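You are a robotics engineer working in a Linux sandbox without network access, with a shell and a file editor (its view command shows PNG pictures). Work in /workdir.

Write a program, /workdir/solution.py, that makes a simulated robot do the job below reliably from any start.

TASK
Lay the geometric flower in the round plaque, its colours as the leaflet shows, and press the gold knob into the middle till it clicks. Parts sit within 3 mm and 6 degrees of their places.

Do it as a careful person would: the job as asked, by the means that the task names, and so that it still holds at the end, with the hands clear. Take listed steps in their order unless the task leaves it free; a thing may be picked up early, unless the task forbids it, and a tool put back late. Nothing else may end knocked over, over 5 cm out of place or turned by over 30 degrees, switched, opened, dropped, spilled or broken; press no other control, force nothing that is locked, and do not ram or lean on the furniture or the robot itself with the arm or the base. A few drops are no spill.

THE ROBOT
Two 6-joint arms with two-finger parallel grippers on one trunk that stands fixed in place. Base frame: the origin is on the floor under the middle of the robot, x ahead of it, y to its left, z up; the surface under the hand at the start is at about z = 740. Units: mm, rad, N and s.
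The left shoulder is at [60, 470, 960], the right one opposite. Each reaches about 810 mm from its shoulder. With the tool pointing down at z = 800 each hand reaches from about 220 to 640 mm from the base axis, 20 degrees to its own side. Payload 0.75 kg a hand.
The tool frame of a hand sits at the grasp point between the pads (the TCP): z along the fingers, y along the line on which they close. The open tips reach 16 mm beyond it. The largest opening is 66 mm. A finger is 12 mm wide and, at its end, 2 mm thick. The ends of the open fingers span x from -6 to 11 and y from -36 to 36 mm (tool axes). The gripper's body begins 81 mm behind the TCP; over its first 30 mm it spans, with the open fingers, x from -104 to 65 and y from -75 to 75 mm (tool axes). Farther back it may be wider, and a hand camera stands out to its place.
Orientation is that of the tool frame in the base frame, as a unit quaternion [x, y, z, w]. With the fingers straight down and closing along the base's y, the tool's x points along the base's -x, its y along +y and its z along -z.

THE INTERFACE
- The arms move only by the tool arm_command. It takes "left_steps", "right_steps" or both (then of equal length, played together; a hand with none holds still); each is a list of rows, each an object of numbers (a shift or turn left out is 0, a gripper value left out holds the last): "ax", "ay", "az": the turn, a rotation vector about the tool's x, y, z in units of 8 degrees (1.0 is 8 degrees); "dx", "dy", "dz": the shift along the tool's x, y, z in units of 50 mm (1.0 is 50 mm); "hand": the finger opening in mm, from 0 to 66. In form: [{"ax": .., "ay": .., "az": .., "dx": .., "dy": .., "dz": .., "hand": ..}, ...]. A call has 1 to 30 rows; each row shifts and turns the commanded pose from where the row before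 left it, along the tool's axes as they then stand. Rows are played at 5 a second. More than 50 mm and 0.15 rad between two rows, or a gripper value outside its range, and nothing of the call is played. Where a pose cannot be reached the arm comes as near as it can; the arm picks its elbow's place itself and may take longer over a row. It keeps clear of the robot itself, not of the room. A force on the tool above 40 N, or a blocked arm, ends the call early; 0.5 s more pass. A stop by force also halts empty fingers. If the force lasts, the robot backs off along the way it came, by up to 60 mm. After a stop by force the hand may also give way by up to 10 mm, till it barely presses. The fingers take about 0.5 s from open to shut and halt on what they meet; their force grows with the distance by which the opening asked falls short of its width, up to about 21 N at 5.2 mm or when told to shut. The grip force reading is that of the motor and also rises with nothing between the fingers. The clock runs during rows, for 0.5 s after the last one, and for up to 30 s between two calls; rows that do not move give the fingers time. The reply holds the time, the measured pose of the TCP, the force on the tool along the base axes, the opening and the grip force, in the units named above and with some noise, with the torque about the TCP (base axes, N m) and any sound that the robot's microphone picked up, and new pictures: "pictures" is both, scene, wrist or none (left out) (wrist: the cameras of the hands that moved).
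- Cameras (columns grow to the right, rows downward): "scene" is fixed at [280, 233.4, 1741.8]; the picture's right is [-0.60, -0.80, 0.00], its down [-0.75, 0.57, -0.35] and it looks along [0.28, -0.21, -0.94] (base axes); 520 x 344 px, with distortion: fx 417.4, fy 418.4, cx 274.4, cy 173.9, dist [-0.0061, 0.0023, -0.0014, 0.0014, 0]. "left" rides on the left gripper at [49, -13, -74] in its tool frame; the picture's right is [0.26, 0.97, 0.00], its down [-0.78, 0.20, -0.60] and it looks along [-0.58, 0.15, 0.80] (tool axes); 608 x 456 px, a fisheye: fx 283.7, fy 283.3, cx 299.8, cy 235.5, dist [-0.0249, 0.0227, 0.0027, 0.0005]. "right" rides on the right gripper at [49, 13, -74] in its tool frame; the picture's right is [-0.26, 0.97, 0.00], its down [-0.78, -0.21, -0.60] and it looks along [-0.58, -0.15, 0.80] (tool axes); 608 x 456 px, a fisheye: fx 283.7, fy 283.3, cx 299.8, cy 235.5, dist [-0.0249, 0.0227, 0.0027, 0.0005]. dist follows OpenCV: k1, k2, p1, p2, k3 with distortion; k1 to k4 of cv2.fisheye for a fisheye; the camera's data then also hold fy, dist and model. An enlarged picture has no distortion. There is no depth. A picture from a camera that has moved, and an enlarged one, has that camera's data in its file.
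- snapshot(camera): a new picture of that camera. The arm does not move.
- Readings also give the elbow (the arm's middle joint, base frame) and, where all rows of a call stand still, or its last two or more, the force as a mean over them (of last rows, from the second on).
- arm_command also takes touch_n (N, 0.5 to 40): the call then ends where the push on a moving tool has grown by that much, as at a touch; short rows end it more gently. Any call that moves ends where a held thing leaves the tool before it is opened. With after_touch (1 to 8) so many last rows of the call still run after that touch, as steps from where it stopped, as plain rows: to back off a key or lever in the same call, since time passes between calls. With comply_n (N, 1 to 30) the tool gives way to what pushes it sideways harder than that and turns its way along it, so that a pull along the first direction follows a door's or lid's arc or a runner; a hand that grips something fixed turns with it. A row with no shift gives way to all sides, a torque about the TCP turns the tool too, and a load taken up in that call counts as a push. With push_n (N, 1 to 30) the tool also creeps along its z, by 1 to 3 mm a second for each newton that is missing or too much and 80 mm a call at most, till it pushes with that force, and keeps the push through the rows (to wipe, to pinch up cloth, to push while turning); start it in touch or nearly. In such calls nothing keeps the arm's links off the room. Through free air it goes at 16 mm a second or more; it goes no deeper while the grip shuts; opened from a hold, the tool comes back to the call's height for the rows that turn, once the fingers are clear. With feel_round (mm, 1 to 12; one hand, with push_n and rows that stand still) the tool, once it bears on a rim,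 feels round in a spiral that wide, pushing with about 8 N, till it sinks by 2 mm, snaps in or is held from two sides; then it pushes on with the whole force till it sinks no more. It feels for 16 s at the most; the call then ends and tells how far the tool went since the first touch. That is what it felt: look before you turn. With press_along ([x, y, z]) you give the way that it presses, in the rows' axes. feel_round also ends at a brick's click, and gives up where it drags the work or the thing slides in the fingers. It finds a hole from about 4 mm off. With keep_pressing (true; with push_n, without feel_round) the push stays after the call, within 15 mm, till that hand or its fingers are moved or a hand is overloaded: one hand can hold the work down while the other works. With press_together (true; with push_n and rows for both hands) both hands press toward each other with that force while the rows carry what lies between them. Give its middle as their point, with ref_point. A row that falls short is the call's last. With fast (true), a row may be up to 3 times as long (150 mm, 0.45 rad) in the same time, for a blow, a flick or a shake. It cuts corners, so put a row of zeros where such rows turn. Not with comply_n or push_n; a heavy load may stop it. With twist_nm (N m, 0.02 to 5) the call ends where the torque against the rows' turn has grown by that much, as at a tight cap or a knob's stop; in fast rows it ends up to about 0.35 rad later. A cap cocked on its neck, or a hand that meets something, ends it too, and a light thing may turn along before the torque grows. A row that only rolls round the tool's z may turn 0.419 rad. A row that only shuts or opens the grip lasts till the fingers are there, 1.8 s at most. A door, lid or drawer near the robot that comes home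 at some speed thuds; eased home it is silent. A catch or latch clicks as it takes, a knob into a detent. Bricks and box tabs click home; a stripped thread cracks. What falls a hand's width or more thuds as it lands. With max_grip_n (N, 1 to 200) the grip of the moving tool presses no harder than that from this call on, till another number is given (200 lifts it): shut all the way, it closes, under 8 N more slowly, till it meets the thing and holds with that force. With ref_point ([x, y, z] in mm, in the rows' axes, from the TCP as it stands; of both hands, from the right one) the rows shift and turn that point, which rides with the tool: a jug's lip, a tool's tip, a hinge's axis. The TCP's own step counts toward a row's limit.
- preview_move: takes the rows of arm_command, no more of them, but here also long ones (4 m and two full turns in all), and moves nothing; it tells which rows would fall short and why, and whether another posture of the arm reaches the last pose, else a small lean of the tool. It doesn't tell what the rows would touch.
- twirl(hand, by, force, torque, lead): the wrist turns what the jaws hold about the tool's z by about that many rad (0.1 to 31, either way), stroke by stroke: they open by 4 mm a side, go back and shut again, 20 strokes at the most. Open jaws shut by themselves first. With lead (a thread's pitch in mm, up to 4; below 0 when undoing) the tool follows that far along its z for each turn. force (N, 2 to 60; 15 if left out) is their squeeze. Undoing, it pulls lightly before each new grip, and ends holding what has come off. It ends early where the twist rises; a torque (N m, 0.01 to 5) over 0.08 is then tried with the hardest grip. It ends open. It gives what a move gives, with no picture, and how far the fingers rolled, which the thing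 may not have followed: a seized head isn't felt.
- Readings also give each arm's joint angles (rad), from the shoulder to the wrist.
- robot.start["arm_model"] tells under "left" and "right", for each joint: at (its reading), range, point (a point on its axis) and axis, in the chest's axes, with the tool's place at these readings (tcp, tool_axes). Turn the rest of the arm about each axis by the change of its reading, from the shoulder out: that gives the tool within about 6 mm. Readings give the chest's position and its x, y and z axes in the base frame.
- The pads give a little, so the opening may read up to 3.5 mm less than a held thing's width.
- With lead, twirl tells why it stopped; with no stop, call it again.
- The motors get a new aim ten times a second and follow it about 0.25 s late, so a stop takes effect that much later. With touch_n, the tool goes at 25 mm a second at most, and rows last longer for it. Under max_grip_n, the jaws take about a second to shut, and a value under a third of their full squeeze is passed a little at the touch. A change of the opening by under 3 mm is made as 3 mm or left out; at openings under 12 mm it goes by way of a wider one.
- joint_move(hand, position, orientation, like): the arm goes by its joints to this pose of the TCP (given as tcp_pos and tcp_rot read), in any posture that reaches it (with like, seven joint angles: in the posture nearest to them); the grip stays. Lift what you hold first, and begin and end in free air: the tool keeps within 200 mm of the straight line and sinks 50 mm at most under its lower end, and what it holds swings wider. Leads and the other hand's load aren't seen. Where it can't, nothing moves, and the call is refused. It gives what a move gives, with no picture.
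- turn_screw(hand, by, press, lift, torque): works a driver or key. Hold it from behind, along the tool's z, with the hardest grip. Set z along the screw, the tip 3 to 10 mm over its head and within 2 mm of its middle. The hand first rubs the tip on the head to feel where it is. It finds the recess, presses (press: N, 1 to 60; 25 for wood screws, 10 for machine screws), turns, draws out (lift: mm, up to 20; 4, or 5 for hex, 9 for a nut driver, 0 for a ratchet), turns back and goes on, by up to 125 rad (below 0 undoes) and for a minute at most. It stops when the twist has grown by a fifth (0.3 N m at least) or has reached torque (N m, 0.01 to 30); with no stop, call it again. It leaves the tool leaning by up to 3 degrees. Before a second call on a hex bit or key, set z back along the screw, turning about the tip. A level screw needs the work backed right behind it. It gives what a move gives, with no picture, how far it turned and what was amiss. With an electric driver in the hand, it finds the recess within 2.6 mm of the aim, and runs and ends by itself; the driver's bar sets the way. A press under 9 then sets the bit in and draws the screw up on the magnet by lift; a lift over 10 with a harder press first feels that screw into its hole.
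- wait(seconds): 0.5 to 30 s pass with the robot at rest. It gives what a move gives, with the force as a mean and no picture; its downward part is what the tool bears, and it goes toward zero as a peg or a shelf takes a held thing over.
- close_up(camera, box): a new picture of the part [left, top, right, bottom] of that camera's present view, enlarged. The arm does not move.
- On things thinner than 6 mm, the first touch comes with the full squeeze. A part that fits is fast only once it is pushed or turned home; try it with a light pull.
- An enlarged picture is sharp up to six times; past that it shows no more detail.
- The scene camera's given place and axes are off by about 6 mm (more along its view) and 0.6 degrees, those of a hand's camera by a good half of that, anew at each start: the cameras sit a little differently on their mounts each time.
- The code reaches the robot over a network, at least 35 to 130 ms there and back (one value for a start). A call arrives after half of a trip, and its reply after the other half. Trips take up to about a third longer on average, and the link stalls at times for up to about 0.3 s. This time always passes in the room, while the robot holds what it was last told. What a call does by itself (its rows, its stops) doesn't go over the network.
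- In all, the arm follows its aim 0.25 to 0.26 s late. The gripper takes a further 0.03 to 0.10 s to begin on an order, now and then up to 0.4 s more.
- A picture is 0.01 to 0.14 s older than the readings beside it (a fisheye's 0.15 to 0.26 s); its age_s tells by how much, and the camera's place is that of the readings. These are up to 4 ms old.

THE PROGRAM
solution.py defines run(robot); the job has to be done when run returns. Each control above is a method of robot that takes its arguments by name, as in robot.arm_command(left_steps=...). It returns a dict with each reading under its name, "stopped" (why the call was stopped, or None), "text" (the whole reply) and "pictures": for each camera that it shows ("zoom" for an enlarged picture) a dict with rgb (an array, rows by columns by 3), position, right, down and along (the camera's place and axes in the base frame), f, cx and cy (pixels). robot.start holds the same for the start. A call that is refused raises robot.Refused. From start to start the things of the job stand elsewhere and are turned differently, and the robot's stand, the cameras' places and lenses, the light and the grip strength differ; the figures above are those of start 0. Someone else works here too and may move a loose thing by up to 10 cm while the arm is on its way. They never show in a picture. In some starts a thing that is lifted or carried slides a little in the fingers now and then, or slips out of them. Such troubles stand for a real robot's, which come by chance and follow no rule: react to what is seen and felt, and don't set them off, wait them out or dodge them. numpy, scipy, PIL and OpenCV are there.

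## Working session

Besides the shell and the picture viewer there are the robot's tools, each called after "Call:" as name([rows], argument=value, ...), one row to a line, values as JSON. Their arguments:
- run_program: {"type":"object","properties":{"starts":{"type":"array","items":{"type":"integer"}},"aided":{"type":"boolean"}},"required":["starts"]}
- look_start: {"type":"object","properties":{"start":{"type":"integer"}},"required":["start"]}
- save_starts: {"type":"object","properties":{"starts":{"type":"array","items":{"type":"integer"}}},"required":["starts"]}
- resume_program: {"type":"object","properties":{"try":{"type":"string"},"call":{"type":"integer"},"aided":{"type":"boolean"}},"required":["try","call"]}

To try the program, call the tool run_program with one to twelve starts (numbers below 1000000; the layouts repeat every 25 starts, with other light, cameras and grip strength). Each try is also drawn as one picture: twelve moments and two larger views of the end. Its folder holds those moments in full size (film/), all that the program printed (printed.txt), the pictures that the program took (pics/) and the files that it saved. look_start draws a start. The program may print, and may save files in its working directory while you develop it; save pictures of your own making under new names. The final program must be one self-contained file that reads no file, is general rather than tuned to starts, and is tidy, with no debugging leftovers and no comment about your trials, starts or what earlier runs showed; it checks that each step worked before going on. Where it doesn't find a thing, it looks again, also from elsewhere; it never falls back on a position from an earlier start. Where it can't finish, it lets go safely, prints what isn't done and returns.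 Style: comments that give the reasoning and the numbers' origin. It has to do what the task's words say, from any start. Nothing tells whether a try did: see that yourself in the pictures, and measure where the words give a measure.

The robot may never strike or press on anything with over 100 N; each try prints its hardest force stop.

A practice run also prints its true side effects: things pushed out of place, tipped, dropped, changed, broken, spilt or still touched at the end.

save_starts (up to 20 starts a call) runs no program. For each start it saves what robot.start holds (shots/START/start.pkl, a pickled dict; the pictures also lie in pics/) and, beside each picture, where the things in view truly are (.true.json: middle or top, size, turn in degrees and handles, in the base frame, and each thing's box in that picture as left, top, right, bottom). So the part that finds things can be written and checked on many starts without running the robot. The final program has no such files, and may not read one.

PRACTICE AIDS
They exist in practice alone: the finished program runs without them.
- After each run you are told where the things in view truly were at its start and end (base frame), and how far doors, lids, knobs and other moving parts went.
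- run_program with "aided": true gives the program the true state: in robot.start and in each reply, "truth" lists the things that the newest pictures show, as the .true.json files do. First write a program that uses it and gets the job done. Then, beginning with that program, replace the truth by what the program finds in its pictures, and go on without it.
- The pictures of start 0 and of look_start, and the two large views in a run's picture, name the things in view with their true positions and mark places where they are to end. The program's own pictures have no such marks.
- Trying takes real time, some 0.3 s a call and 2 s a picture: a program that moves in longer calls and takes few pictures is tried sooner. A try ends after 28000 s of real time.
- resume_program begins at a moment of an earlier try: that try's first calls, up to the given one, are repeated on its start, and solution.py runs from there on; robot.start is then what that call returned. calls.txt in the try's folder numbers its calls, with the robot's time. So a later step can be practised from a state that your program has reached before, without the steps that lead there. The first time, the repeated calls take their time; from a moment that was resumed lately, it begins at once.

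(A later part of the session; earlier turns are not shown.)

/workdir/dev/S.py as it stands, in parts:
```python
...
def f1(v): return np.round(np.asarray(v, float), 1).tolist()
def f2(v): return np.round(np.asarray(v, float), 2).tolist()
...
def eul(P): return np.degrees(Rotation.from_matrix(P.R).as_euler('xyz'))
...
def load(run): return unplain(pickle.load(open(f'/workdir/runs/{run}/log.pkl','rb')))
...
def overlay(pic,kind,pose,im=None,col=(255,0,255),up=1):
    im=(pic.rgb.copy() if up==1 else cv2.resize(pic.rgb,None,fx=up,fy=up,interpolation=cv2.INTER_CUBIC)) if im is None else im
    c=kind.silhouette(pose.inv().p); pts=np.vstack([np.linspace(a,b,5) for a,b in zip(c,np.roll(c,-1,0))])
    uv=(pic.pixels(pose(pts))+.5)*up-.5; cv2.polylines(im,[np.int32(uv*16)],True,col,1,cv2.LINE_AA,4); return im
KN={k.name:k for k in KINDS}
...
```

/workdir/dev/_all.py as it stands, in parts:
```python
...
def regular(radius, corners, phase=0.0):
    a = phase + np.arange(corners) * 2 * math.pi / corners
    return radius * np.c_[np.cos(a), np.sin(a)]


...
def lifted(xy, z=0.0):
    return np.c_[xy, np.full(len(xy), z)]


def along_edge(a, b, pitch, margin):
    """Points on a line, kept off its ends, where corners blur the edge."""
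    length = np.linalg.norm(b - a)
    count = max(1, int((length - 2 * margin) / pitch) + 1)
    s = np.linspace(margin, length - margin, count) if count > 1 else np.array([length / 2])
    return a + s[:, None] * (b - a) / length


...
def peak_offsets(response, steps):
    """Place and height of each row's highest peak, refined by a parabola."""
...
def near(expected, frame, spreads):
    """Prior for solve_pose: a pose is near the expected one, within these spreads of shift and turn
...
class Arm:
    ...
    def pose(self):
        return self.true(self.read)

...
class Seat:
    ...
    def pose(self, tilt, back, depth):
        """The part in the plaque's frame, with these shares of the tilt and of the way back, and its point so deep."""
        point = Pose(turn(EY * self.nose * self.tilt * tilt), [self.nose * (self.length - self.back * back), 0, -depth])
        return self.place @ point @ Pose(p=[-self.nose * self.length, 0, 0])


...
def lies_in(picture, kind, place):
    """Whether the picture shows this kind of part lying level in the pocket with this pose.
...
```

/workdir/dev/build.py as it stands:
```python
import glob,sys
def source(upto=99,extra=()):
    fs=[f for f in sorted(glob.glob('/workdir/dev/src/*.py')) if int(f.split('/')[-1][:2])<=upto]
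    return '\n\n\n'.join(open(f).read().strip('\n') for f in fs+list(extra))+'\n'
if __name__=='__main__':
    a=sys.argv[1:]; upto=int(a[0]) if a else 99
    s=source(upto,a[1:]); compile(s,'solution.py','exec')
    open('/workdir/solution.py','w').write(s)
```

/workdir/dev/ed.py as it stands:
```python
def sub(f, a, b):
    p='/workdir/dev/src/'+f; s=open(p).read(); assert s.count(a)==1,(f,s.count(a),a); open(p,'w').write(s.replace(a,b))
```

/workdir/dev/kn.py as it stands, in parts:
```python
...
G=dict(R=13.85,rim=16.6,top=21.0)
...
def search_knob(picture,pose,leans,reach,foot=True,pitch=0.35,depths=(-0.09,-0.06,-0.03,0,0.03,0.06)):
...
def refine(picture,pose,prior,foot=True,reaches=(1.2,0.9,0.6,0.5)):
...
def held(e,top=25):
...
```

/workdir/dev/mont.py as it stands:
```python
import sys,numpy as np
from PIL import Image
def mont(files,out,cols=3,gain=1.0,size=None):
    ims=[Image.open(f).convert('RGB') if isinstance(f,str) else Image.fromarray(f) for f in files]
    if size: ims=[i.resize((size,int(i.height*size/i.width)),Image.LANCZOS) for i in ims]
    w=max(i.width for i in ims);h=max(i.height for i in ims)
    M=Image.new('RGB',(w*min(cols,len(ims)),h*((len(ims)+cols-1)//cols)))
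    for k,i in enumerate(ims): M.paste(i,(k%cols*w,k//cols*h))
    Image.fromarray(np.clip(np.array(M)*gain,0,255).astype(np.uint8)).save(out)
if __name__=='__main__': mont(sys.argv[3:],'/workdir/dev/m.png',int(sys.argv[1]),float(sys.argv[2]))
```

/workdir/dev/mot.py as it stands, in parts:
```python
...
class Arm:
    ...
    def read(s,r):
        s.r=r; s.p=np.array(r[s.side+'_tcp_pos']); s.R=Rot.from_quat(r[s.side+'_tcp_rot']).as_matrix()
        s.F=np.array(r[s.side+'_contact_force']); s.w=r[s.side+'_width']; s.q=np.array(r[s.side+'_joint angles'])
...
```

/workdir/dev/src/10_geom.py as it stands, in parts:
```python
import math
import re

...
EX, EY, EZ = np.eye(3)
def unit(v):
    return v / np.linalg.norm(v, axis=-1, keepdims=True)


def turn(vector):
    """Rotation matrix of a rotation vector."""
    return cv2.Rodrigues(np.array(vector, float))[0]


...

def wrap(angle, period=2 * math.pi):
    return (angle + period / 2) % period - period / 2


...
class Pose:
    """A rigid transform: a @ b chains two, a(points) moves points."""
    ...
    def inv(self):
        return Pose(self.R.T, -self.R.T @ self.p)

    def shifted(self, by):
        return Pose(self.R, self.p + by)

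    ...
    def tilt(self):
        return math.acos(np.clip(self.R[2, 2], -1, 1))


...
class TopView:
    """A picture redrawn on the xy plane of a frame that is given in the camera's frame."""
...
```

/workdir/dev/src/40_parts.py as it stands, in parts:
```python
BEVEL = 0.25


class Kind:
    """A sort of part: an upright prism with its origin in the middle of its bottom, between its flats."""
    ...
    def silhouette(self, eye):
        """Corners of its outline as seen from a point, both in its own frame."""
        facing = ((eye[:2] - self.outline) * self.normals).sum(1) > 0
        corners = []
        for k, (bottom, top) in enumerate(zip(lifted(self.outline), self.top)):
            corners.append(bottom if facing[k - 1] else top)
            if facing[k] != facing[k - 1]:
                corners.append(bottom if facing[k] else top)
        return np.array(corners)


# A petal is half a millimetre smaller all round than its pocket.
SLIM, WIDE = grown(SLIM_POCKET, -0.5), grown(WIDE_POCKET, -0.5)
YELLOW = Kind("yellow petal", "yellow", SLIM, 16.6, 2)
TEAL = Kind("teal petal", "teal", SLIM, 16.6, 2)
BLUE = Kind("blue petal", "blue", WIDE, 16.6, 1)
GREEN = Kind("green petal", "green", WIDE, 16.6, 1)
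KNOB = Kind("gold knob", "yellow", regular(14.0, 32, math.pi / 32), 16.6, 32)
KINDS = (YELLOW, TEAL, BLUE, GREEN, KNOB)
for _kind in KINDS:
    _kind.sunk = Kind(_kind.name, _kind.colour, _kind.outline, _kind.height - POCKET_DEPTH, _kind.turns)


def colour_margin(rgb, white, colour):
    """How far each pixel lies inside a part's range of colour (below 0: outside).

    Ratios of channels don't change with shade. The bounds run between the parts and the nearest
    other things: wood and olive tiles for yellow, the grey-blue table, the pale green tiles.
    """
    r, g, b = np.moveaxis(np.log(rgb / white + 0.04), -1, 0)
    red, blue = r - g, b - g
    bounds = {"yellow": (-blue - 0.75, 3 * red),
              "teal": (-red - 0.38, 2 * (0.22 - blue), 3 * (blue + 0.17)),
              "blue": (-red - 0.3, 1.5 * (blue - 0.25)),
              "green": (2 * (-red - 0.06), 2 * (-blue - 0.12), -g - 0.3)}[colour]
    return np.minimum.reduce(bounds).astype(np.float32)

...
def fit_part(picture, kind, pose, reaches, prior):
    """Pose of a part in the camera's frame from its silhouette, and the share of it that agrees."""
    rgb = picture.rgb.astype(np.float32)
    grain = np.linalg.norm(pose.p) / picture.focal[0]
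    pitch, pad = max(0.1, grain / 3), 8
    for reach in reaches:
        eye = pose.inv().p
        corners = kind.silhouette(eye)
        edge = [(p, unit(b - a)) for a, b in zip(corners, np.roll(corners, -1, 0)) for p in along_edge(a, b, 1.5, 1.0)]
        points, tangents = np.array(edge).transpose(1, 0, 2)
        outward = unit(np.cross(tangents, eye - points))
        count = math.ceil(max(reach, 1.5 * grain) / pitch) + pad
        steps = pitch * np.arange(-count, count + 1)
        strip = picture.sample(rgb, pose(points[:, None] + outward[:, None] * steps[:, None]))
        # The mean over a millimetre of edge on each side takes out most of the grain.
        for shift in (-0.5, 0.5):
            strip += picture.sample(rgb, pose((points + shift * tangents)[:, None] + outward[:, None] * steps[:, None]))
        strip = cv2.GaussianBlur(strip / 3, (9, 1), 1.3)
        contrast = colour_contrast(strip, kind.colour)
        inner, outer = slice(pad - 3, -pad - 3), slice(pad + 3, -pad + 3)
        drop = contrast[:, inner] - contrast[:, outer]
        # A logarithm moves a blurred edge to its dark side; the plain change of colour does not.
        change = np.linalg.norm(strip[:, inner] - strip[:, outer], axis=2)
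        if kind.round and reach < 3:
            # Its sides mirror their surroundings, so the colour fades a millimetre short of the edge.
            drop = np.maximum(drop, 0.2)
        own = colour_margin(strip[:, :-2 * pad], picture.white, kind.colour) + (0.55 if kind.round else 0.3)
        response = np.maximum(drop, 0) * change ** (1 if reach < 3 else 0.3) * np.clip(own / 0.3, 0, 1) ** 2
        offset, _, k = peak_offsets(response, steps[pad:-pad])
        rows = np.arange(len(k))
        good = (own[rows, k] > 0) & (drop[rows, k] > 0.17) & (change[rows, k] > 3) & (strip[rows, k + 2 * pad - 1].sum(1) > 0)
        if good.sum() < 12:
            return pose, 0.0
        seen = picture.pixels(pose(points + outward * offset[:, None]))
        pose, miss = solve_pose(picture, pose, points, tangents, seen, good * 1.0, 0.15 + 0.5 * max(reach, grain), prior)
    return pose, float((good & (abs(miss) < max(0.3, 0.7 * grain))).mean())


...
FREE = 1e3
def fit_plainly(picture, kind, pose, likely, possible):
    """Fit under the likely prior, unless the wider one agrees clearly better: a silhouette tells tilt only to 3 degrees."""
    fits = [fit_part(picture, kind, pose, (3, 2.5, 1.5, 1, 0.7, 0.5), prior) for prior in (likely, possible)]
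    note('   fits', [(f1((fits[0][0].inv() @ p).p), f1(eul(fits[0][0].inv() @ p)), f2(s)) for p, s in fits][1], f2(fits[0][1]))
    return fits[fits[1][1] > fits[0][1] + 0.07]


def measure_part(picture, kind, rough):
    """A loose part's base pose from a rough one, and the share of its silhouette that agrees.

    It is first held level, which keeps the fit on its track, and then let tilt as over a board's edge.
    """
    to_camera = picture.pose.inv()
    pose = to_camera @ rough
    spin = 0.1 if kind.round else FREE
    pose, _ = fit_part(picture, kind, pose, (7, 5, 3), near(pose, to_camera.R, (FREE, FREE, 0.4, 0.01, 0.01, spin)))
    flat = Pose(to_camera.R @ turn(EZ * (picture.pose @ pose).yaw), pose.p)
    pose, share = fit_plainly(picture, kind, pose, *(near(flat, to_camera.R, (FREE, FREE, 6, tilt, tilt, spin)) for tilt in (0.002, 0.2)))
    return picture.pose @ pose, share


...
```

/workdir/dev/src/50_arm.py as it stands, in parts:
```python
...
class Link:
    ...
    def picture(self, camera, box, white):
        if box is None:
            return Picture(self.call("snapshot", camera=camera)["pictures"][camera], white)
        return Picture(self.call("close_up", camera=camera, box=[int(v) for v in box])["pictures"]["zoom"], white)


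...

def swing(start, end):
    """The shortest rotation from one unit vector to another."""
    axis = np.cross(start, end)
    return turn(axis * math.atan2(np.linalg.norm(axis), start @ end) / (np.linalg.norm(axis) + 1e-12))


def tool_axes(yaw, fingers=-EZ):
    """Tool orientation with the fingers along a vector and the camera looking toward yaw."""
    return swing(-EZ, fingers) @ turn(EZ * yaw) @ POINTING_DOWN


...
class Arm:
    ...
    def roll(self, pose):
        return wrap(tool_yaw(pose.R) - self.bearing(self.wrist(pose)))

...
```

View /workdir/dev/m.png

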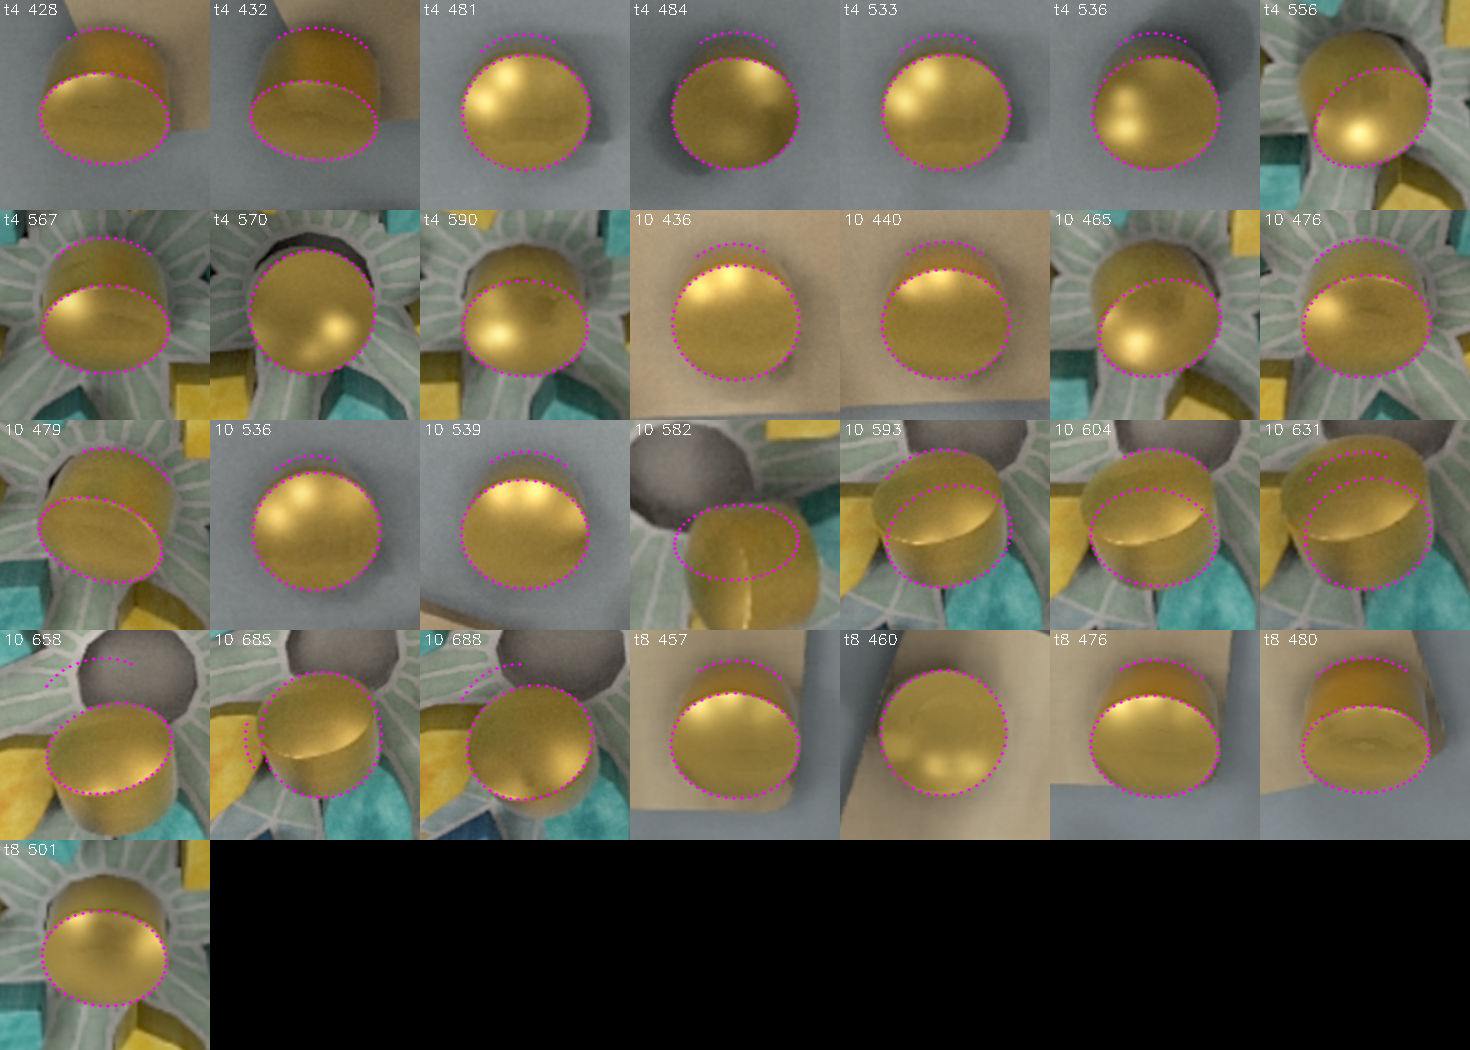

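```bash
cd /workdir/dev; for r in 4 8 10; do echo == $r; grep -v "stops so far" ../runs/020_start$r/notes.txt | awk '/BACK/{f=1} f' | grep "BACK\|slide\|fingers\|STOPPED" | cut -c1-230 | head -14; done
```

```text
== 4
615 BACK [362.7, -13.4, 762.0] 2.9 home [481.9, -58.5, 762.0] 2.3
623 fingers [0.3, -0.4, -11.0] [1.0, -4.2, 5.8] 0.2
627 fingers [0.8, -0.1, -11.0] [3.4, 2.6, 6.1] 0.2
627 slide 0.0 [[298.4, 109.6, 750.6], [252.0, -96.8, 751.6]] [([1.0, -4.2, 5.8], [0.1, -1.7, 2.1]), ([3.4, 2.6, 6.1], [1.4, 0.6, 0.8])]
628 slide 13.4 [[308.8, 107.3, 748.2], [265.7, -106.4, 748.5]] [([-11.7, 1.9, 3.6], [-12.5, 13.5, 12.1]), ([-5.8, 1.9, 2.9], [-4.6, -4.7, 3.6])]
629 STOPPED stopped in row 4 (left hand): the force on the tool passed its limit at 40 N (the readings are from after the stop); the commanded pose is now the measured one
641 BACK [372.6, -20.1, 762.0] 1.0 home [481.9, -58.5, 762.0] 2.3
649 fingers [0.6, -0.6, -10.6] [2.1, -4.8, 5.5] 0.1
653 fingers [0.3, 1.1, -10.8] [-1.7, 3.9, 4.7] 0.3
653 slide 0.0 [[306.9, 102.0, 750.7], [262.8, -103.7, 751.8]] [([2.1, -4.8, 5.5], [1.0, -0.3, 1.8]), ([-1.7, 3.9, 4.7], [0.6, 1.2, 1.4])]
654 slide 13.4 [[317.2, 101.0, 747.3], [277.0, -113.6, 748.8]] [([-10.8, 1.9, 2.3], [-13.1, 15.4, 10.9]), ([-10.7, 2.4, 1.6], [-5.3, -4.4, 3.9])]
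655 STOPPED stopped in row 4 (left hand): the force on the tool passed its limit at 40 N (the readings are from after the stop); the commanded pose is now the measured one
667 BACK [380.7, -25.1, 762.0] -0.4 home [481.9, -58.5, 762.0] 2.3
675 fingers [0.3, 0.9, -12.4] [2.2, -1.5, 4.0] 0.2
== 8
524 BACK [360.4, -11.5, 762.0] 37.1 home [588.6, -44.2, 762.0] 35.6
532 fingers [1.0, 1.1, -10.9] [5.9, 0.5, 5.2] 0.2
536 fingers [1.1, -0.1, -11.1] [4.9, 1.9, 1.7] 0.2
536 slide 0.0 [[280.7, 101.6, 751.2], [261.7, -110.5, 751.2]] [([5.9, 0.5, 5.2], [1.1, -0.6, 1.2]), ([4.9, 1.9, 1.7], [0.5, 0.2, 1.7])]
537 slide 18.1 [[299.9, 100.4, 748.7], [278.3, -115.4, 749.5]] [([0.2, 2.5, 2.7], [-2.5, 3.8, 3.1]), ([-3.6, 0.9, 0.1], [-5.6, -5.1, 4.8])]
538 slide 33.6 [[314.3, 97.9, 748.8], [294.4, -118.2, 749.5]] [([-9.5, 2.7, 1.2], [-8.6, 9.8, 5.5]), ([-13.1, 1.7, -1.0], [-10.0, -7.7, 6.1])]
539 slide 61.1 [[341.4, 95.0, 749.4], [322.0, -121.0, 749.8]] [([-7.3, 2.2, 0.0], [-8.4, 8.8, 1.6]), ([-11.0, 1.7, -2.0], [-10.7, -6.9, 5.3])]
540 slide 86.1 [[365.3, 91.8, 750.1], [347.7, -124.7, 750.0]] [([-8.3, 2.5, -0.5], [-8.7, 7.8, 1.5]), ([-10.6, 1.9, -2.8], [-9.5, -5.7, 3.0])]
541 slide 113.0 [[391.4, 87.4, 751.2], [374.7, -129.0, 750.9]] [([-7.6, 1.7, -0.2], [-8.6, 8.6, 2.1]), ([-8.3, 1.5, -2.8], [-9.3, -4.8, 2.2])]
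542 slide 138.3 [[417.3, 83.9, 751.6], [398.8, -131.9, 752.0]] [([-7.2, 1.3, 0.1], [-11.2, 10.0, 2.7]), ([-8.6, 2.0, -1.9], [-10.5, -7.0, 4.6])]
543 slide 163.2 [[443.5, 81.5, 751.6], [422.3, -134.1, 752.1]] [([-6.2, 2.3, 0.4], [-13.0, 12.5, 6.2]), ([-9.9, 3.6, -1.3], [-13.6, -9.2, 7.9])]
544 slide 190.1 [[471.4, 79.0, 752.1], [448.1, -136.6, 752.0]] [([-2.6, 4.5, 1.0], [-13.4, 13.6, 3.9]), ([-9.5, 6.1, -0.9], [-12.9, -7.2, 7.5])]
545 STOPPED stopped in row 4 (left hand): the force on the tool passed its limit at 40 N (the readings are from after the stop); the commanded pose is now the measured one
557 BACK [535.5, -34.3, 762.0] 36.8 home [588.6, -44.2, 762.0] 35.6
== 10
805 BACK [363.2, 19.8, 762.0] 27.0 home [565.9, 48.5, 762.0] 27.8
813 fingers [1.3, -0.6, -11.4] [2.1, -0.6, -1.5] 0.1
817 fingers [0.4, -1.3, -11.2] [3.8, 1.6, 4.2] 0.1
817 slide 0.0 [[264.9, 116.6, 750.7], [281.9, -93.9, 751.6]] [([2.1, -0.6, -1.5], [-0.2, 0.6, 1.8]), ([3.8, 1.6, 4.2], [0.9, 0.9, 1.0])]
818 slide 14.1 [[276.8, 122.5, 748.1], [297.6, -93.0, 748.7]] [([-10.7, 1.5, -4.1], [-6.0, 5.2, 3.3]), ([-5.3, -0.7, 1.4], [-6.2, -7.4, 3.8])]
819 slide 36.6 [[300.9, 125.1, 748.6], [318.1, -91.1, 749.0]] [([-12.4, 1.6, -5.4], [-8.1, 7.5, 4.1]), ([-8.8, -0.8, -0.3], [-7.7, -8.5, 3.4])]
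820 slide 62.3 [[327.1, 128.4, 748.8], [342.9, -87.9, 749.1]] [([-11.1, 1.7, -6.6], [-7.2, 5.6, 0.7]), ([-9.0, -0.5, -2.0], [-8.9, -9.5, 4.1])]
821 slide 87.1 [[350.5, 131.0, 749.6], [368.8, -84.8, 750.0]] [([-12.1, 0.9, -7.2], [-8.2, 5.2, 2.0]), ([-8.4, -1.0, -2.7], [-9.8, -9.2, 1.1])]
822 slide 111.9 [[375.7, 134.7, 751.1], [392.8, -81.2, 751.4]] [([-11.9, 0.4, -6.5], [-9.5, 7.2, 2.6]), ([-9.0, -1.5, -2.4], [-9.6, -9.6, 0.0])]
823 slide 138.0 [[401.1, 137.9, 751.3], [419.1, -78.2, 751.5]] [([-11.2, -0.5, -6.0], [-9.1, 5.6, 2.3]), ([-7.6, -2.4, -2.4], [-9.7, -9.8, 1.8])]
824 slide 163.3 [[425.4, 141.3, 751.7], [445.1, -74.2, 751.8]] [([-11.8, -1.6, -5.2], [-10.3, 5.9, 4.8]), ([-6.3, -3.0, -2.2], [-10.8, -10.0, 2.8])]
825 slide 188.8 [[449.5, 144.5, 751.5], [471.4, -70.6, 752.1]] [([-12.9, -2.9, -4.7], [-13.6, 8.6, 7.1]), ([-4.3, -3.8, -1.7], [-12.4, -12.2, 3.4])]
826 slide 214.5 [[474.6, 147.6, 751.3], [497.3, -67.6, 751.8]] [([-13.6, -4.5, -4.3], [-15.7, 7.9, 8.5]), ([-1.9, -5.3, -1.6], [-13.4, -12.7, 3.5])]
827 slide 233.2 [[493.1, 149.5, 751.6], [516.1, -64.9, 751.5]] [([-14.3, -6.9, -3.6], [-15.9, 8.2, 10.6]), ([0.5, -6.8, -2.0], [-7.7, -8.3, 3.3])]
```

```bash
cd /workdir/dev; cat > k7.py <<'E'
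from kn import *
import kn, io, contextlib
data=[]
for run,ns in [('020_start4',(441,455,490,505,545,576)),('020_start10',(447,548,567)),('020_start8',(486,489))]:
    for e in load(run):
        if e.get('name')=='gold knob' and e['tag']=='held' and e['n'] in ns:
            with contextlib.redirect_stdout(io.StringIO()): P=held(e)[0]
            data.append((e['pic'],P))
def ev(**g):
    kn.G.update(dict(R=13.85,rim=16.6,top=21.0)); kn.G.update(g); o=[]
    for pic,P in data:
        tool=pic.pose.inv()@pic.tool
        Q,share,rms=refine(pic,P,near(P,tool.R,(FREE,FREE,FREE,1,1,0.1)),reaches=(0.9,0.6,0.5,0.5)); H=tool.inv()@Q
        o.append((share,rms,H.p[1],H.p[2],math.degrees(H.R[1,2])))
    print(g,np.round(np.mean(o,0),3))
for R in (13.6,13.85,14.0):
  for rim in (16.2,16.6,17.0): ev(R=R,rim=rim)
for top in (20.2,20.6,21.4): ev(top=top)
E
python3 k7.py
```

```text
{'R': 13.6, 'rim': 16.2} [ 0.83  0.14 -0.11 22.75  1.83]
{'R': 13.6, 'rim': 16.6} [ 0.83  0.15  0.01 23.64  1.69]
{'R': 13.6, 'rim': 17.0} [ 0.77  0.16  0.13 24.61  1.74]
{'R': 13.85, 'rim': 16.2} [ 0.85  0.12 -0.04 23.34  1.96]
{'R': 13.85, 'rim': 16.6} [ 0.85  0.12  0.07 24.22  1.85]
{'R': 13.85, 'rim': 17.0} [ 0.84  0.14  0.19 25.1   1.72]
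{'R': 14.0, 'rim': 16.2} [ 0.86  0.12  0.   23.7   2.03]
{'R': 14.0, 'rim': 16.6} [ 0.86  0.12  0.11 24.58  1.93]
{'R': 14.0, 'rim': 17.0} [ 0.85  0.12  0.23 25.48  1.81]
{'top': 20.2} [ 0.85  0.12  0.08 24.2   1.81]
{'top': 20.6} [ 0.85  0.12  0.08 24.2   1.81]
{'top': 21.4} [ 0.84  0.12  0.07 24.26  1.87]
```

```bash
cd /workdir/dev; cp -r src src_020; python3 - <<'E'
from ed import sub
sub('40_parts.py','''        return np.array(corners)

''','''        return np.array(corners)

    def edges(self, eye):
        """Points on the edges that show from there, and their directions."""
        corners = self.silhouette(eye)
        edge = [(p, unit(b - a)) for a, b in zip(corners, np.roll(corners, -1, 0)) for p in along_edge(a, b, 1.5, 1.0)]
        return np.array(edge).transpose(1, 0, 2)


class Knob(Kind):
    """A cylinder with a dome, which is the cap of a ball."""

    DOME, BALL = 4.4, 24.5
    RING = lifted(regular(1.0, 48))

    def edges(self, eye):
        """Its wall mirrors what is around it and hardly shows. The dome's rim shows all round, and so tells the tilt."""
        centre = EZ * (self.height + self.DOME - self.BALL)
        ahead, up = self.RING @ eye, eye[2] - centre[2]
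        # Seen from low down, the dome hides its far rim.
        horizon = np.arctan2(ahead, up) + np.arccos(np.minimum(1, self.BALL / np.hypot(ahead, up)))
        slope = np.minimum(horizon, math.asin(self.width / 2 / self.BALL))[:, None]
        rim = centre + self.BALL * (self.RING * np.sin(slope) + EZ * np.cos(slope))
        foot = self.RING[(ahead > (self.width + np.linalg.norm(eye[:2])) / 2) & (self.height == PART_HEIGHT)]
        return (np.vstack([rim, self.width / 2 * foot]),
                np.vstack([unit(np.roll(rim, -1, 0) - np.roll(rim, 1, 0)), np.cross(EZ, foot)]))

''')
sub('40_parts.py','BEVEL = 0.25\n','PART_HEIGHT, BEVEL = 16.6, 0.25\n')
import re
p='src/40_parts.py'; s=open(p).read()
s=s.replace('SLIM, 16.6, 2','SLIM, PART_HEIGHT, 2').replace('WIDE, 16.6, 1','WIDE, PART_HEIGHT, 1')
s=s.replace('KNOB = Kind("gold knob", "yellow", regular(14.0, 32, math.pi / 32), 16.6, 32)','KNOB = Knob("gold knob", "yellow", regular(14.05, 32, math.pi / 32), PART_HEIGHT, 32)')
s=s.replace('_kind.sunk = Kind(_kind.name','_kind.sunk = type(_kind)(_kind.name')
open(p,'w').write(s)
sub('40_parts.py','''        corners = kind.silhouette(eye)
        edge = [(p, unit(b - a)) for a, b in zip(corners, np.roll(corners, -1, 0)) for p in along_edge(a, b, 1.5, 1.0)]
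        points, tangents = np.array(edge).transpose(1, 0, 2)
        outward''','''        points, tangents = kind.edges(eye)
        outward''')
sub('40_parts.py','''        if kind.round and reach < 3:
            # Its sides mirror their surroundings, so the colour fades a millimetre short of the edge.
            drop = np.maximum(drop, 0.2)
        own = colour_margin(strip[:, :-2 * pad], picture.white, kind.colour) + (0.55 if kind.round else 0.3)
''','''        if kind.round and reach < 3:
            drop = np.ones_like(drop)  # the near rim has gold on both sides
        own = colour_margin(strip[:, :-2 * pad], picture.white, kind.colour) + 0.3 + 0.05 * kind.round
''')
sub('40_parts.py','''        offset, _, k = peak_offsets(response, steps[pad:-pad])
        rows = np.arange(len(k))
        good = (own[rows, k] > 0) & (drop[rows, k] > 0.17) & (change[rows, k] > 3) & (strip[rows, k + 2 * pad - 1].sum(1) > 0)
''','''        offset, _, k = peak_offsets(response, steps[pad:-pad])
        rows = np.arange(len(k))
        good = (own[rows, k] > 0) & (drop[rows, k] > 0.17) & (change[rows, k] > 4) & (strip[rows, k + 2 * pad - 1].sum(1) > 0)
        good &= k == response.argmax(1)
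''')
s=open(p).read()
s=s[:s.index('def measure_part')]+'''def search_knob(picture, kind, start, leans, pitch=0.35):
    """Try these leans of the knob, at several distances and all shifts within 8 mm; the poses with most edge under them first."""
    middle = start(EZ * kind.height)
    facing = Pose(swing(EZ, unit(middle)), middle)
    view = TopView(picture, facing, (-45, 45), (-45, 45), pitch)
    soft = cv2.GaussianBlur(view.rgb, (0, 0), 1.2)
    down, right = np.gradient(np.sqrt(soft + 4), axis=(0, 1))
    xx, xy, yy = ((a * b).sum(2).ravel() for a, b in ((right, right), (right, down), (down, down)))
    gold = cv2.blur(np.clip(colour_margin(soft, picture.white, kind.colour) / 0.3 + 1, 0, 1), (40, 40)).ravel()
    steps = np.arange(-23, 24)
    shifts = np.stack(np.meshgrid(steps, steps), -1).reshape(-1, 2)

    def pixels(points):
        points = points @ facing.R
        return (points[:, :2] / points[:, 2:] * np.linalg.norm(middle) - view.corner) / pitch

    def under(uv):
        stride = np.array([1, soft.shape[1]])
        return (np.int32(np.round(uv)) @ stride)[:, None] + shifts @ stride

    found = []
    for lean, scale in itertools.product(leans, (0.92, 0.96, 1, 1.04)):
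        pose = Pose(turn(lean) @ start.R, scale * middle) @ Pose(p=-EZ * kind.height)
        points, tangents = kind.edges(pose.inv().p)
        uv = pixels(pose(points))
        tx, ty = unit(pixels(pose(points + 0.1 * tangents)) - uv).T[:, :, None]
        a, b, c = (products[under(uv)] for products in (xx, xy, yy))
        across = np.maximum(a * ty * ty - 2 * b * tx * ty + c * tx * tx, 0)
        # A faint edge counts nearly as much as a strong one, so long as it runs the right way.
        edge = np.maximum(np.sqrt(across) - 2 * np.sqrt(np.maximum(a + c - across, 0)), 0)
        scores = (edge / (edge + 0.035)).mean(0) * gold[under(pixels(middle[None]))[0]]
        found.append((scores.max(), pose.shifted(facing.R[:, :2] @ shifts[scores.argmax()] * pitch * scale)))
    return [pose for _, pose in sorted(found, key=lambda f: -f[0])]


def fit_knob(picture, kind, start, leans, frame, spreads):
    """The best of the likely poses once each is fitted. Seen along its axis, many leans fit: the least is taken."""
    fits = [fit_part(picture, kind, pose, (1.2, 0.9, 0.6, 0.5), near(Pose(pose.R, start.p), frame, spreads))
            for pose in search_knob(picture, kind, start, leans)[:25]]
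    return max(fits, key=lambda fit: fit[1] - 0.3 * (start.inv() @ fit[0]).tilt)


def measure_part(picture, kind, rough):
    """A loose part's base pose from a rough one, and the share of its edges that agrees.

    A petal is first held level, which keeps the fit on its track, and then let tilt as over a board's edge.
    """
    to_camera = picture.pose.inv()
    pose = to_camera @ rough
    if kind.round:
        leans = [to_camera.R @ [a, b, 0] for a, b in itertools.product(np.arange(-4, 5) * 0.1, repeat=2) if math.hypot(a, b) < 0.45]
        pose, share = fit_knob(picture, kind, pose, leans, to_camera.R, (FREE, FREE, 10, 0.2, 0.2, 0.1))
    else:
        pose, _ = fit_part(picture, kind, pose, (7, 5, 3), near(pose, to_camera.R, (FREE, FREE, 0.4, 0.01, 0.01, FREE)))
        flat = Pose(to_camera.R @ turn(EZ * (picture.pose @ pose).yaw), pose.p)
        pose, share = fit_plainly(picture, kind, pose, *(near(flat, to_camera.R, (FREE, FREE, 6, tilt, tilt, FREE)) for tilt in (0.002, 0.2)))
    return picture.pose @ pose, share


def measure_held(picture, kind, expected):
    """A held part's pose in the tool's frame, and the share of its edges that agrees.

    The pads centre it and keep it upright between them; it can still slide and pitch.
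    """
    tool = picture.pose.inv() @ picture.tool
    start = tool @ expected
    if kind.round:
        leans = [tool.R[:, 1] * 0.07 * k for k in range(-6, 7)]
        pose, share = fit_knob(picture, kind, start, leans, tool.R, (FREE, 1.5, 10, 0.02, 0.2, 0.1))
    else:
        pose, _ = fit_part(picture, kind, start, (6, 4, 3), near(start, tool.R, (FREE, 0.3, 1, 0.002, 0.005, 0.005)))
        pose, share = fit_plainly(picture, kind, pose, *(near(start, tool.R, (FREE, 1.5, 6, 0.002, pitch, 0.05)) for pitch in (0.004, 0.1)))
    return tool.inv() @ pose, share
'''
open(p,'w').write(s)
sub('10_geom.py','import math\n','import itertools\nimport math\n')
a=open('src/50_arm.py').read(); i=a.index('def swing'); j=a.index('def tool_axes')
sw=a[i:j]; open('src/50_arm.py','w').write(a[:i]+a[j:])
sub('10_geom.py','def wrap(',sw+'def wrap(')
E
cat > k8.py <<'E'
from S import *
pit=lambda H: math.degrees(math.atan2(H.R[0,2],-H.R[2,2]))
for run in ['020_start4','020_start10','020_start8']:
    for e in load(run):
        if e.get('name')!='gold knob' or e['n']>700: continue
        t=time.time()
        if e['tag']=='held':
            H,s=measure_held(e['pic'],KNOB,e['expected']); print(run[-2:],e['n'],'held',f2(s),f1(H.p),f1(pit(H)),f1(math.degrees(H.R[1,2])),end=' | ')
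        elif e['tag']=='find':
            H,s=measure_part(e['pic'],KNOB,Pose(p=(e['best'] or e['rough']).p)); print(run[-2:],e['n'],'find',f2(s),f1(H.p),f1(np.degrees(H.R[:2,2])),f1(time.time()-t))
        elif e['pic'].fisheye:
            H,s=measure_part(e['pic'],KNOB.sunk,e['place']); print(run[-2:],e['n'],'seat',f2(s),f1(H.p-e['place'].p),f1(np.degrees(H.R[:2,2])),lies_in(e['pic'],KNOB,e['place']))
        else: print(run[-2:],e['n'],'scene',lies_in(e['pic'],KNOB,e['place']))
E
python3 k8.py
```

```text
t4 428 find 0.85 [636.3, 100.6, 742.6] [0.1, 0.9] 1.2
t4 432 find 0.75 [637.2, 100.2, 742.1] [0.2, 0.6] 1.1
t4 438 held 0.74 [4.2, 0.4, 24.6] -30.1 1.3 | t4 441 held 0.77 [4.2, 0.3, 24.8] -30.4 1.8 | t4 452 held 0.77 [4.0, 0.2, 25.2] -30.7 2.1 | t4 455 held 0.82 [4.2, 0.4, 24.5] -30.1 1.4 | t4 463 held 0.77 [4.1, 0.3, 24.9] -30.6 1.8 | t4 466 held 0.8 [4.2, 0.5, 24.6] -30.6 1.3 | t4 481 find 0.81 [355.4, 246.5, 736.7] [2.1, 0.1] 1.0
t4 484 find 0.8 [354.8, 247.7, 738.1] [0.5, 1.6] 1.0
t4 490 held 0.87 [1.8, 1.1, 21.3] -16.5 -1.2 | t4 493 held 0.78 [1.8, 1.0, 21.4] -16.7 -0.6 | t4 502 held 0.9 [2.3, 0.4, 20.7] -21.6 1.7 | t4 505 held 0.87 [2.6, 0.6, 20.4] -22.0 1.2 | t4 514 held 0.85 [2.4, 0.5, 20.7] -21.7 1.3 | t4 517 held 0.85 [2.6, 0.5, 20.4] -22.0 1.5 | t4 533 find 0.81 [355.1, 246.4, 736.7] [1.8, 0.1] 0.9
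t4 536 find 0.79 [354.6, 246.6, 738.2] [-0.8, -0.8] 0.8
t4 542 held 0.77 [2.1, 0.3, 27.6] -14.0 2.9 | t4 545 held 0.74 [2.2, 0.2, 27.3] -14.1 2.9 | t4 556 seat 0.88 [-2.8, 1.4, 2.8] [15.9, -17.2] True
t4 567 find 0.77 [361.7, -12.3, 754.3] [14.0, -14.1] 1.0
t4 570 find 0.94 [358.5, -10.2, 759.2] [14.9, -15.4] 1.0
t4 576 held 0.94 [-3.3, 0.0, 28.2] 21.2 1.5 | t4 579 held 0.9 [-3.3, 0.2, 28.4] 20.7 1.3 | t4 590 seat 0.85 [0.7, -2.0, -1.2] [1.7, -0.8] True
t4 605 scene True
t4 611 scene True
t4 637 scene True
t4 663 scene True
t4 692 scene True
10 436 find 0.83 [638.0, 316.9, 742.7] [0.9, 0.8] 1.0
10 440 find 0.76 [637.6, 316.8, 743.3] [1.6, 0.8] 1.0
10 447 held 0.77 [0.5, -0.2, 27.9] -10.9 1.7 | 10 451 held 0.73 [0.8, -0.2, 27.5] -12.8 1.7 | 10 465 seat 0.88 [-2.1, -1.0, 0.7] [14.5, -8.5] True
10 476 find 0.7 [361.5, 18.6, 753.6] [12.4, -5.5] 1.0
10 479 find 0.67 [363.5, 20.8, 754.6] [12.5, -8.2] 1.0
10 486 held 0.67 [-0.7, 1.3, 36.8] -18.8 -1.8 | 10 490 held 0.75 [-1.9, 1.4, 37.7] -9.4 -2.6 | 10 497 held 0.68 [-0.5, 1.3, 36.0] -12.8 -2.5 | 10 500 held 0.66 [-1.4, 1.4, 37.6] -15.5 -2.1 | 10 508 held 0.66 [-2.0, 1.5, 38.5] -18.9 -0.7 | 10 512 held 0.67 [1.9, -0.3, 27.0] 11.6 -1.7 | 10 536 find 0.83 [404.9, 269.4, 736.4] [1.0, 0.2] 0.9
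10 539 find 0.81 [405.1, 269.6, 737.2] [0.8, 0.5] 0.9
10 545 held 0.7 [0.2, -0.1, 27.2] -9.9 1.6 | 10 548 held 0.75 [0.3, -0.2, 27.0] -9.9 2.0 | 10 557 held 0.69 [0.3, -0.1, 27.1] -9.8 1.3 | 10 560 held 0.83 [0.4, -0.1, 26.9] -9.7 1.6 | 10 567 held 0.78 [-0.4, 0.1, 27.4] -9.6 0.3 | 10 570 held 0.83 [-0.3, 0.0, 27.3] -9.5 0.9 | 10 582 seat 0.42 [3.5, -19.2, -11.1] [-2.4, -10.8] False
10 593 find 0.42 [373.4, 0.3, 759.8] [5.1, -3.3] 1.0
10 604 find 0.48 [371.4, 1.0, 759.6] [-1.9, 6.8] 1.0
10 631 find 0.47 [372.8, 1.2, 759.7] [10.8, -7.3] 1.0
10 658 find 0.7 [359.8, 7.2, 765.4] [25.5, -6.6] 1.0
10 685 find 0.5 [372.2, -0.2, 760.2] [13.4, -0.3] 1.0
10 688 find 0.72 [367.1, -1.4, 765.1] [0.1, 21.9] 1.0
t8 457 find 0.87 [689.0, 304.4, 740.1] [-1.1, 0.7] 1.0
t8 460 find 0.94 [683.9, 303.6, 741.9] [-0.4, 0.2] 0.9
t8 476 find 0.9 [696.5, 303.8, 740.9] [-0.2, 0.1] 1.0
t8 480 find 0.77 [698.0, 302.2, 738.5] [0.4, 0.8] 0.9
t8 486 held 0.9 [2.7, 0.1, 25.0] -19.5 4.1 | t8 489 held 0.83 [2.8, 0.0, 24.9] -19.5 4.6 | t8 501 seat 0.96 [1.8, 0.6, -1.0] [1.7, 0.4] True
t8 514 scene True
t8 520 scene True
t8 553 scene True
t8 579 scene True
t8 606 scene True
```

```bash
cd /workdir/dev; python3 - <<'E'
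from ed import sub
sub('40_parts.py','''        inner, outer = slice(pad - 3, -pad - 3), slice(pad + 3, -pad + 3)
''','''        gap = 2 if kind.round else 3
        inner, outer = slice(pad - gap, -pad - gap), slice(pad + gap, -pad + gap)
''')
sub('40_parts.py','''        if kind.round and reach < 3:
            drop = np.ones_like(drop)  # the near rim has gold on both sides
''','')
sub('40_parts.py','''        offset, _, k = peak_offsets(response, steps[pad:-pad])
''','''        if kind.round and reach < 3:
            response, drop = change, np.ones_like(drop)  # the near rim has gold on both sides
        offset, _, k = peak_offsets(response, steps[pad:-pad])
''')
sub('40_parts.py','(change[rows, k] > 4)','(change[rows, k] > 3)')
sub('40_parts.py','math.asin(self.width / 2 / self.BALL)','math.asin((self.width / 2 - BEVEL) / self.BALL)')
sub('40_parts.py','DOME, BALL = 4.4, 24.5','DOME, BALL = 4.4, 23.7')
E
python3 k8.py | grep -v scene
```

```text
t4 428 find 0.82 [633.3, 101.8, 745.8] [0.9, 0.5] 1.1
t4 432 find 0.74 [636.3, 100.6, 743.6] [-1.0, 1.7] 1.1
t4 438 held 0.82 [4.4, 0.6, 23.2] -28.6 0.1 | t4 441 held 0.84 [4.4, 0.5, 23.3] -28.5 0.5 | t4 452 held 0.82 [4.3, 0.6, 23.2] -28.6 0.2 | t4 455 held 0.82 [4.4, 0.4, 23.3] -28.7 0.6 | t4 463 held 0.84 [4.3, 0.6, 23.2] -28.5 0.2 | t4 466 held 0.85 [4.4, 0.5, 23.2] -28.8 0.4 | t4 481 find 0.81 [354.6, 246.8, 739.1] [2.1, 0.1] 1.0
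t4 484 find 0.8 [355.1, 246.8, 740.0] [0.3, 1.5] 1.0
t4 490 held 0.93 [2.1, 0.9, 20.1] -15.1 -1.7 | t4 493 held 0.92 [2.2, 0.8, 20.0] -15.2 -1.3 | t4 502 held 0.89 [2.7, 0.6, 19.5] -20.5 0.4 | t4 505 held 0.84 [2.8, 0.6, 19.4] -20.7 0.2 | t4 514 held 0.85 [2.9, 0.5, 19.3] -20.7 0.6 | t4 517 held 0.89 [2.8, 0.6, 19.3] -20.5 0.6 | t4 533 find 0.81 [354.2, 246.7, 739.2] [1.7, -0.2] 0.8
t4 536 find 0.79 [354.2, 247.4, 740.1] [-0.7, -0.8] 0.8
t4 542 held 0.82 [2.6, 0.2, 26.0] -12.8 2.3 | t4 545 held 0.87 [2.7, 0.1, 25.9] -13.1 2.5 | t4 556 seat 0.83 [-2.0, 2.0, 4.3] [15.9, -16.1] True
t4 567 find 0.84 [360.9, -12.1, 756.7] [13.7, -13.1] 0.8
t4 570 find 0.92 [359.6, -10.5, 761.0] [14.6, -15.4] 0.8
t4 576 held 0.94 [-2.1, -0.2, 26.7] 19.9 1.3 | t4 579 held 0.92 [-2.5, -0.1, 26.8] 20.7 1.2 | t4 590 seat 0.85 [0.5, -0.9, 0.4] [1.3, 0.2] True
10 436 find 0.88 [637.6, 317.0, 744.3] [0.0, 0.6] 0.8
10 440 find 0.81 [638.2, 316.9, 743.5] [-0.8, 0.7] 0.8
10 447 held 0.77 [1.0, -0.3, 26.3] -9.9 1.5 | 10 451 held 0.8 [1.0, -0.3, 26.2] -9.9 1.6 | 10 465 seat 0.85 [-1.5, 0.2, 2.6] [14.5, -8.1] True
10 476 find 0.84 [360.4, 19.4, 757.1] [12.9, -5.6] 0.8
10 479 find 0.73 [362.5, 20.2, 756.3] [12.1, -10.4] 0.8
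10 486 held 0.75 [1.3, 0.4, 33.0] -15.3 1.9 | 10 490 held 0.67 [-0.8, 1.3, 36.1] -14.0 -2.9 | 10 497 held 0.73 [0.2, 1.3, 34.6] -13.9 -3.8 | 10 500 held 0.65 [0.1, 0.9, 34.2] -9.1 -2.9 | 10 508 held 0.66 [-0.8, 0.6, 33.7] 1.0 -2.7 | 10 512 held 0.71 [3.1, -0.3, 25.7] 8.4 -2.1 | 10 536 find 0.84 [404.2, 269.5, 738.9] [0.7, 0.2] 0.8
10 539 find 0.81 [404.2, 269.2, 739.0] [0.9, 0.5] 0.8
10 545 held 0.8 [0.9, -0.3, 25.4] -9.1 1.7 | 10 548 held 0.78 [1.1, -0.4, 25.2] -9.3 1.8 | 10 557 held 0.78 [0.9, -0.3, 25.4] -9.2 1.0 | 10 560 held 0.8 [1.0, -0.3, 25.2] -9.0 1.5 | 10 567 held 0.83 [0.1, -0.0, 25.9] -8.7 0.3 | 10 570 held 0.83 [0.3, -0.1, 25.7] -8.9 0.6 | 10 582 seat 0.38 [3.7, -20.2, -12.4] [-3.7, -10.0] False
10 593 find 0.54 [373.6, 3.1, 763.2] [2.0, -9.8] 0.8
10 604 find 0.56 [373.9, 2.9, 765.0] [-4.7, -4.7] 0.8
10 631 find 0.57 [373.1, 3.4, 762.4] [6.2, -12.8] 0.8
10 658 find 0.72 [359.4, 7.6, 767.1] [25.4, -6.4] 0.8
10 685 find 0.58 [369.2, 1.6, 775.0] [-3.0, 17.5] 0.8
10 688 find 0.72 [366.2, -0.5, 766.5] [0.1, 22.0] 0.8
t8 457 find 0.93 [687.5, 304.6, 742.5] [-1.1, 0.5] 0.8
t8 460 find 0.94 [684.0, 304.1, 744.1] [-0.4, -0.6] 0.7
t8 476 find 0.88 [695.8, 303.8, 742.4] [-1.3, 0.2] 0.8
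t8 480 find 0.84 [696.4, 302.5, 741.0] [-1.3, 1.7] 0.8
t8 486 held 0.87 [2.9, 0.1, 24.0] -18.0 3.5 | t8 489 held 0.89 [2.8, 0.2, 24.1] -17.4 3.0 | t8 501 seat 0.92 [0.5, 0.3, 0.8] [1.0, 0.2] True
```

```bash
cd /workdir/dev; grep -v "stops so far" ../runs/020_start8/notes.txt | awk '$1>=455 && $1<=466' | cut -c1-200; grep -v "stops so far" ../runs/020_start8/notes.txt | grep -B6 "blue petal is not" | cut -c1-160; python3 - <<'E'
from S import *
for e in load('020_start8'):
    if e['tag']=='steer' and 458<=e['n']<=464: print(e['n'],f1(e['goal'].p),f1(e['read'].p-e['goal'].p),f1(e['aim'].p-e['goal'].p),f1(e['F']),f1(e['stretch']),f1(eul(e['goal'])))
ims=[]
for e in load('020_start8'):
    if e['tag']=='find' and e['best'] is None: ims.append(overlay(e['pic'],KN[e['name']],e['pic'].pose.inv()@e['rough']))
Image.fromarray(np.hstack(ims)).save('m.png')
E
sed -n 461,464p ../runs/020_start8/calls.txt
```

```text
457    fits ([0.2, 0.2, 1.1], [-1.2, -6.4, 1.1], 0.65) 0.63
457 find gold knob [688.1, 304.5, 741.3] [0.0, -0.0, 15.9] 0.63
457    fits ([0.6, -0.4, 1.2], [-5.7, -9.9, 5.5], 0.83) 0.58
457 find gold knob [688.7, 304.5, 742.7] [-5.7, -9.9, 27.3] 0.83
457    fits ([0.6, 0.1, 0.5], [-0.4, -7.2, 1.2], 0.58) 0.6
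457 find gold knob [688.1, 304.5, 741.3] [0.0, -0.0, 5.0] 0.6
457    fits ([0.7, -0.2, 0.7], [-2.1, -8.4, -2.1], 0.67) 0.6
457 find gold knob [688.7, 304.5, 742.1] [-2.1, -8.4, 10.2] 0.67
457 PLAN gold knob pocket 12 direct True lengthwise False [0.0, 0.21] cost 0.1 opening 44.0
460    fits ([-0.7, 0.3, 1.0], [0.4, 3.4, 1.7], 1.0) 0.85
460 find gold knob [683.1, 303.9, 744.4] [0.3, 3.5, 18.0] 1.0
462 pick err [-0.5, -0.3, -1.5]
463 STOPPED stopped in row 1 (left hand): the force on the tool passed its limit at 40 N (the readings are from after the stop); the commanded pose is now the measured one
463 TROUBLE stopped in row 1 (left hand): the force on the tool passed its limit at 40 N (the readings are from after the stop); the commanded pose is now the measured one
302    fits ([0.1, 0.2, 0.0], [0.8, 0.0, 0.1], 0.66) 0.7
302 find blue petal [675.6, -409.5, 740.6] [0.0, -0.0, 177.8] 0.7
302    fits ([0.1, 0.2, 0.1], [0.9, -0.1, 0.0], 0.66) 0.7
302 find blue petal [675.6, -409.5, 740.6] [0.0, -0.0, 177.8] 0.7
302    fits ([0.1, 0.2, 0.0], [0.8, 0.1, 0.1], 0.65) 0.7
302 find blue petal [675.6, -409.5, 740.6] [0.0, -0.0, 177.8] 0.7
302 TROUBLE a blue petal is not where it was seen
--
313    fits ([0.2, 0.7, -0.0], [2.0, 2.4, 0.8], 0.6) 0.62
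313 find blue petal [675.8, -409.6, 740.3] [0.0, -0.0, 177.6] 0.62
313    fits ([0.2, 0.7, -0.0], [2.0, 2.4, 0.8], 0.6) 0.62
313 find blue petal [675.8, -409.6, 740.3] [0.0, -0.0, 177.6] 0.62
313    fits ([0.2, 0.7, -0.0], [2.0, 2.4, 0.8], 0.6) 0.62
313 find blue petal [675.8, -409.6, 740.3] [0.0, -0.0, 177.6] 0.62
313 TROUBLE a blue petal is not where it was seen
458 [675.1, 293.5, 821.0] [1.1, 1.1, 2.0] [3.0, -3.5, 22.2] [9.4, -1.8, -1.5] 572.5 [176.4, -21.2, 10.9]
459 [675.1, 293.8, 796.1] [-0.1, 0.6, -3.0] [-2.0, -2.7, -2.0] [-1.9, 0.2, 1.4] 571.0 [176.4, -21.2, 11.0]
461 [669.6, 293.3, 789.8] [0.3, 0.4, 2.1] [3.3, -4.9, 22.5] [8.9, -2.0, -2.8] 565.7 [176.5, -21.2, 11.0]
462 [669.5, 293.5, 775.7] [-0.5, -0.3, -1.5] [0.7, -4.3, 2.1] [-6.5, 1.4, 1.0] 565.4 [176.5, -21.2, 11.0]
464 [670.6, 291.8, 776.6] [0.4, -1.4, 0.2] [1.0, -4.1, 3.1] [3.2, -0.5, 0.3] 565.3 [176.5, -21.8, 11.0]
461 732.4 s arm_command
462 734.5 s arm_command
463 735.5 s arm_command
464 736.9 s arm_command
```

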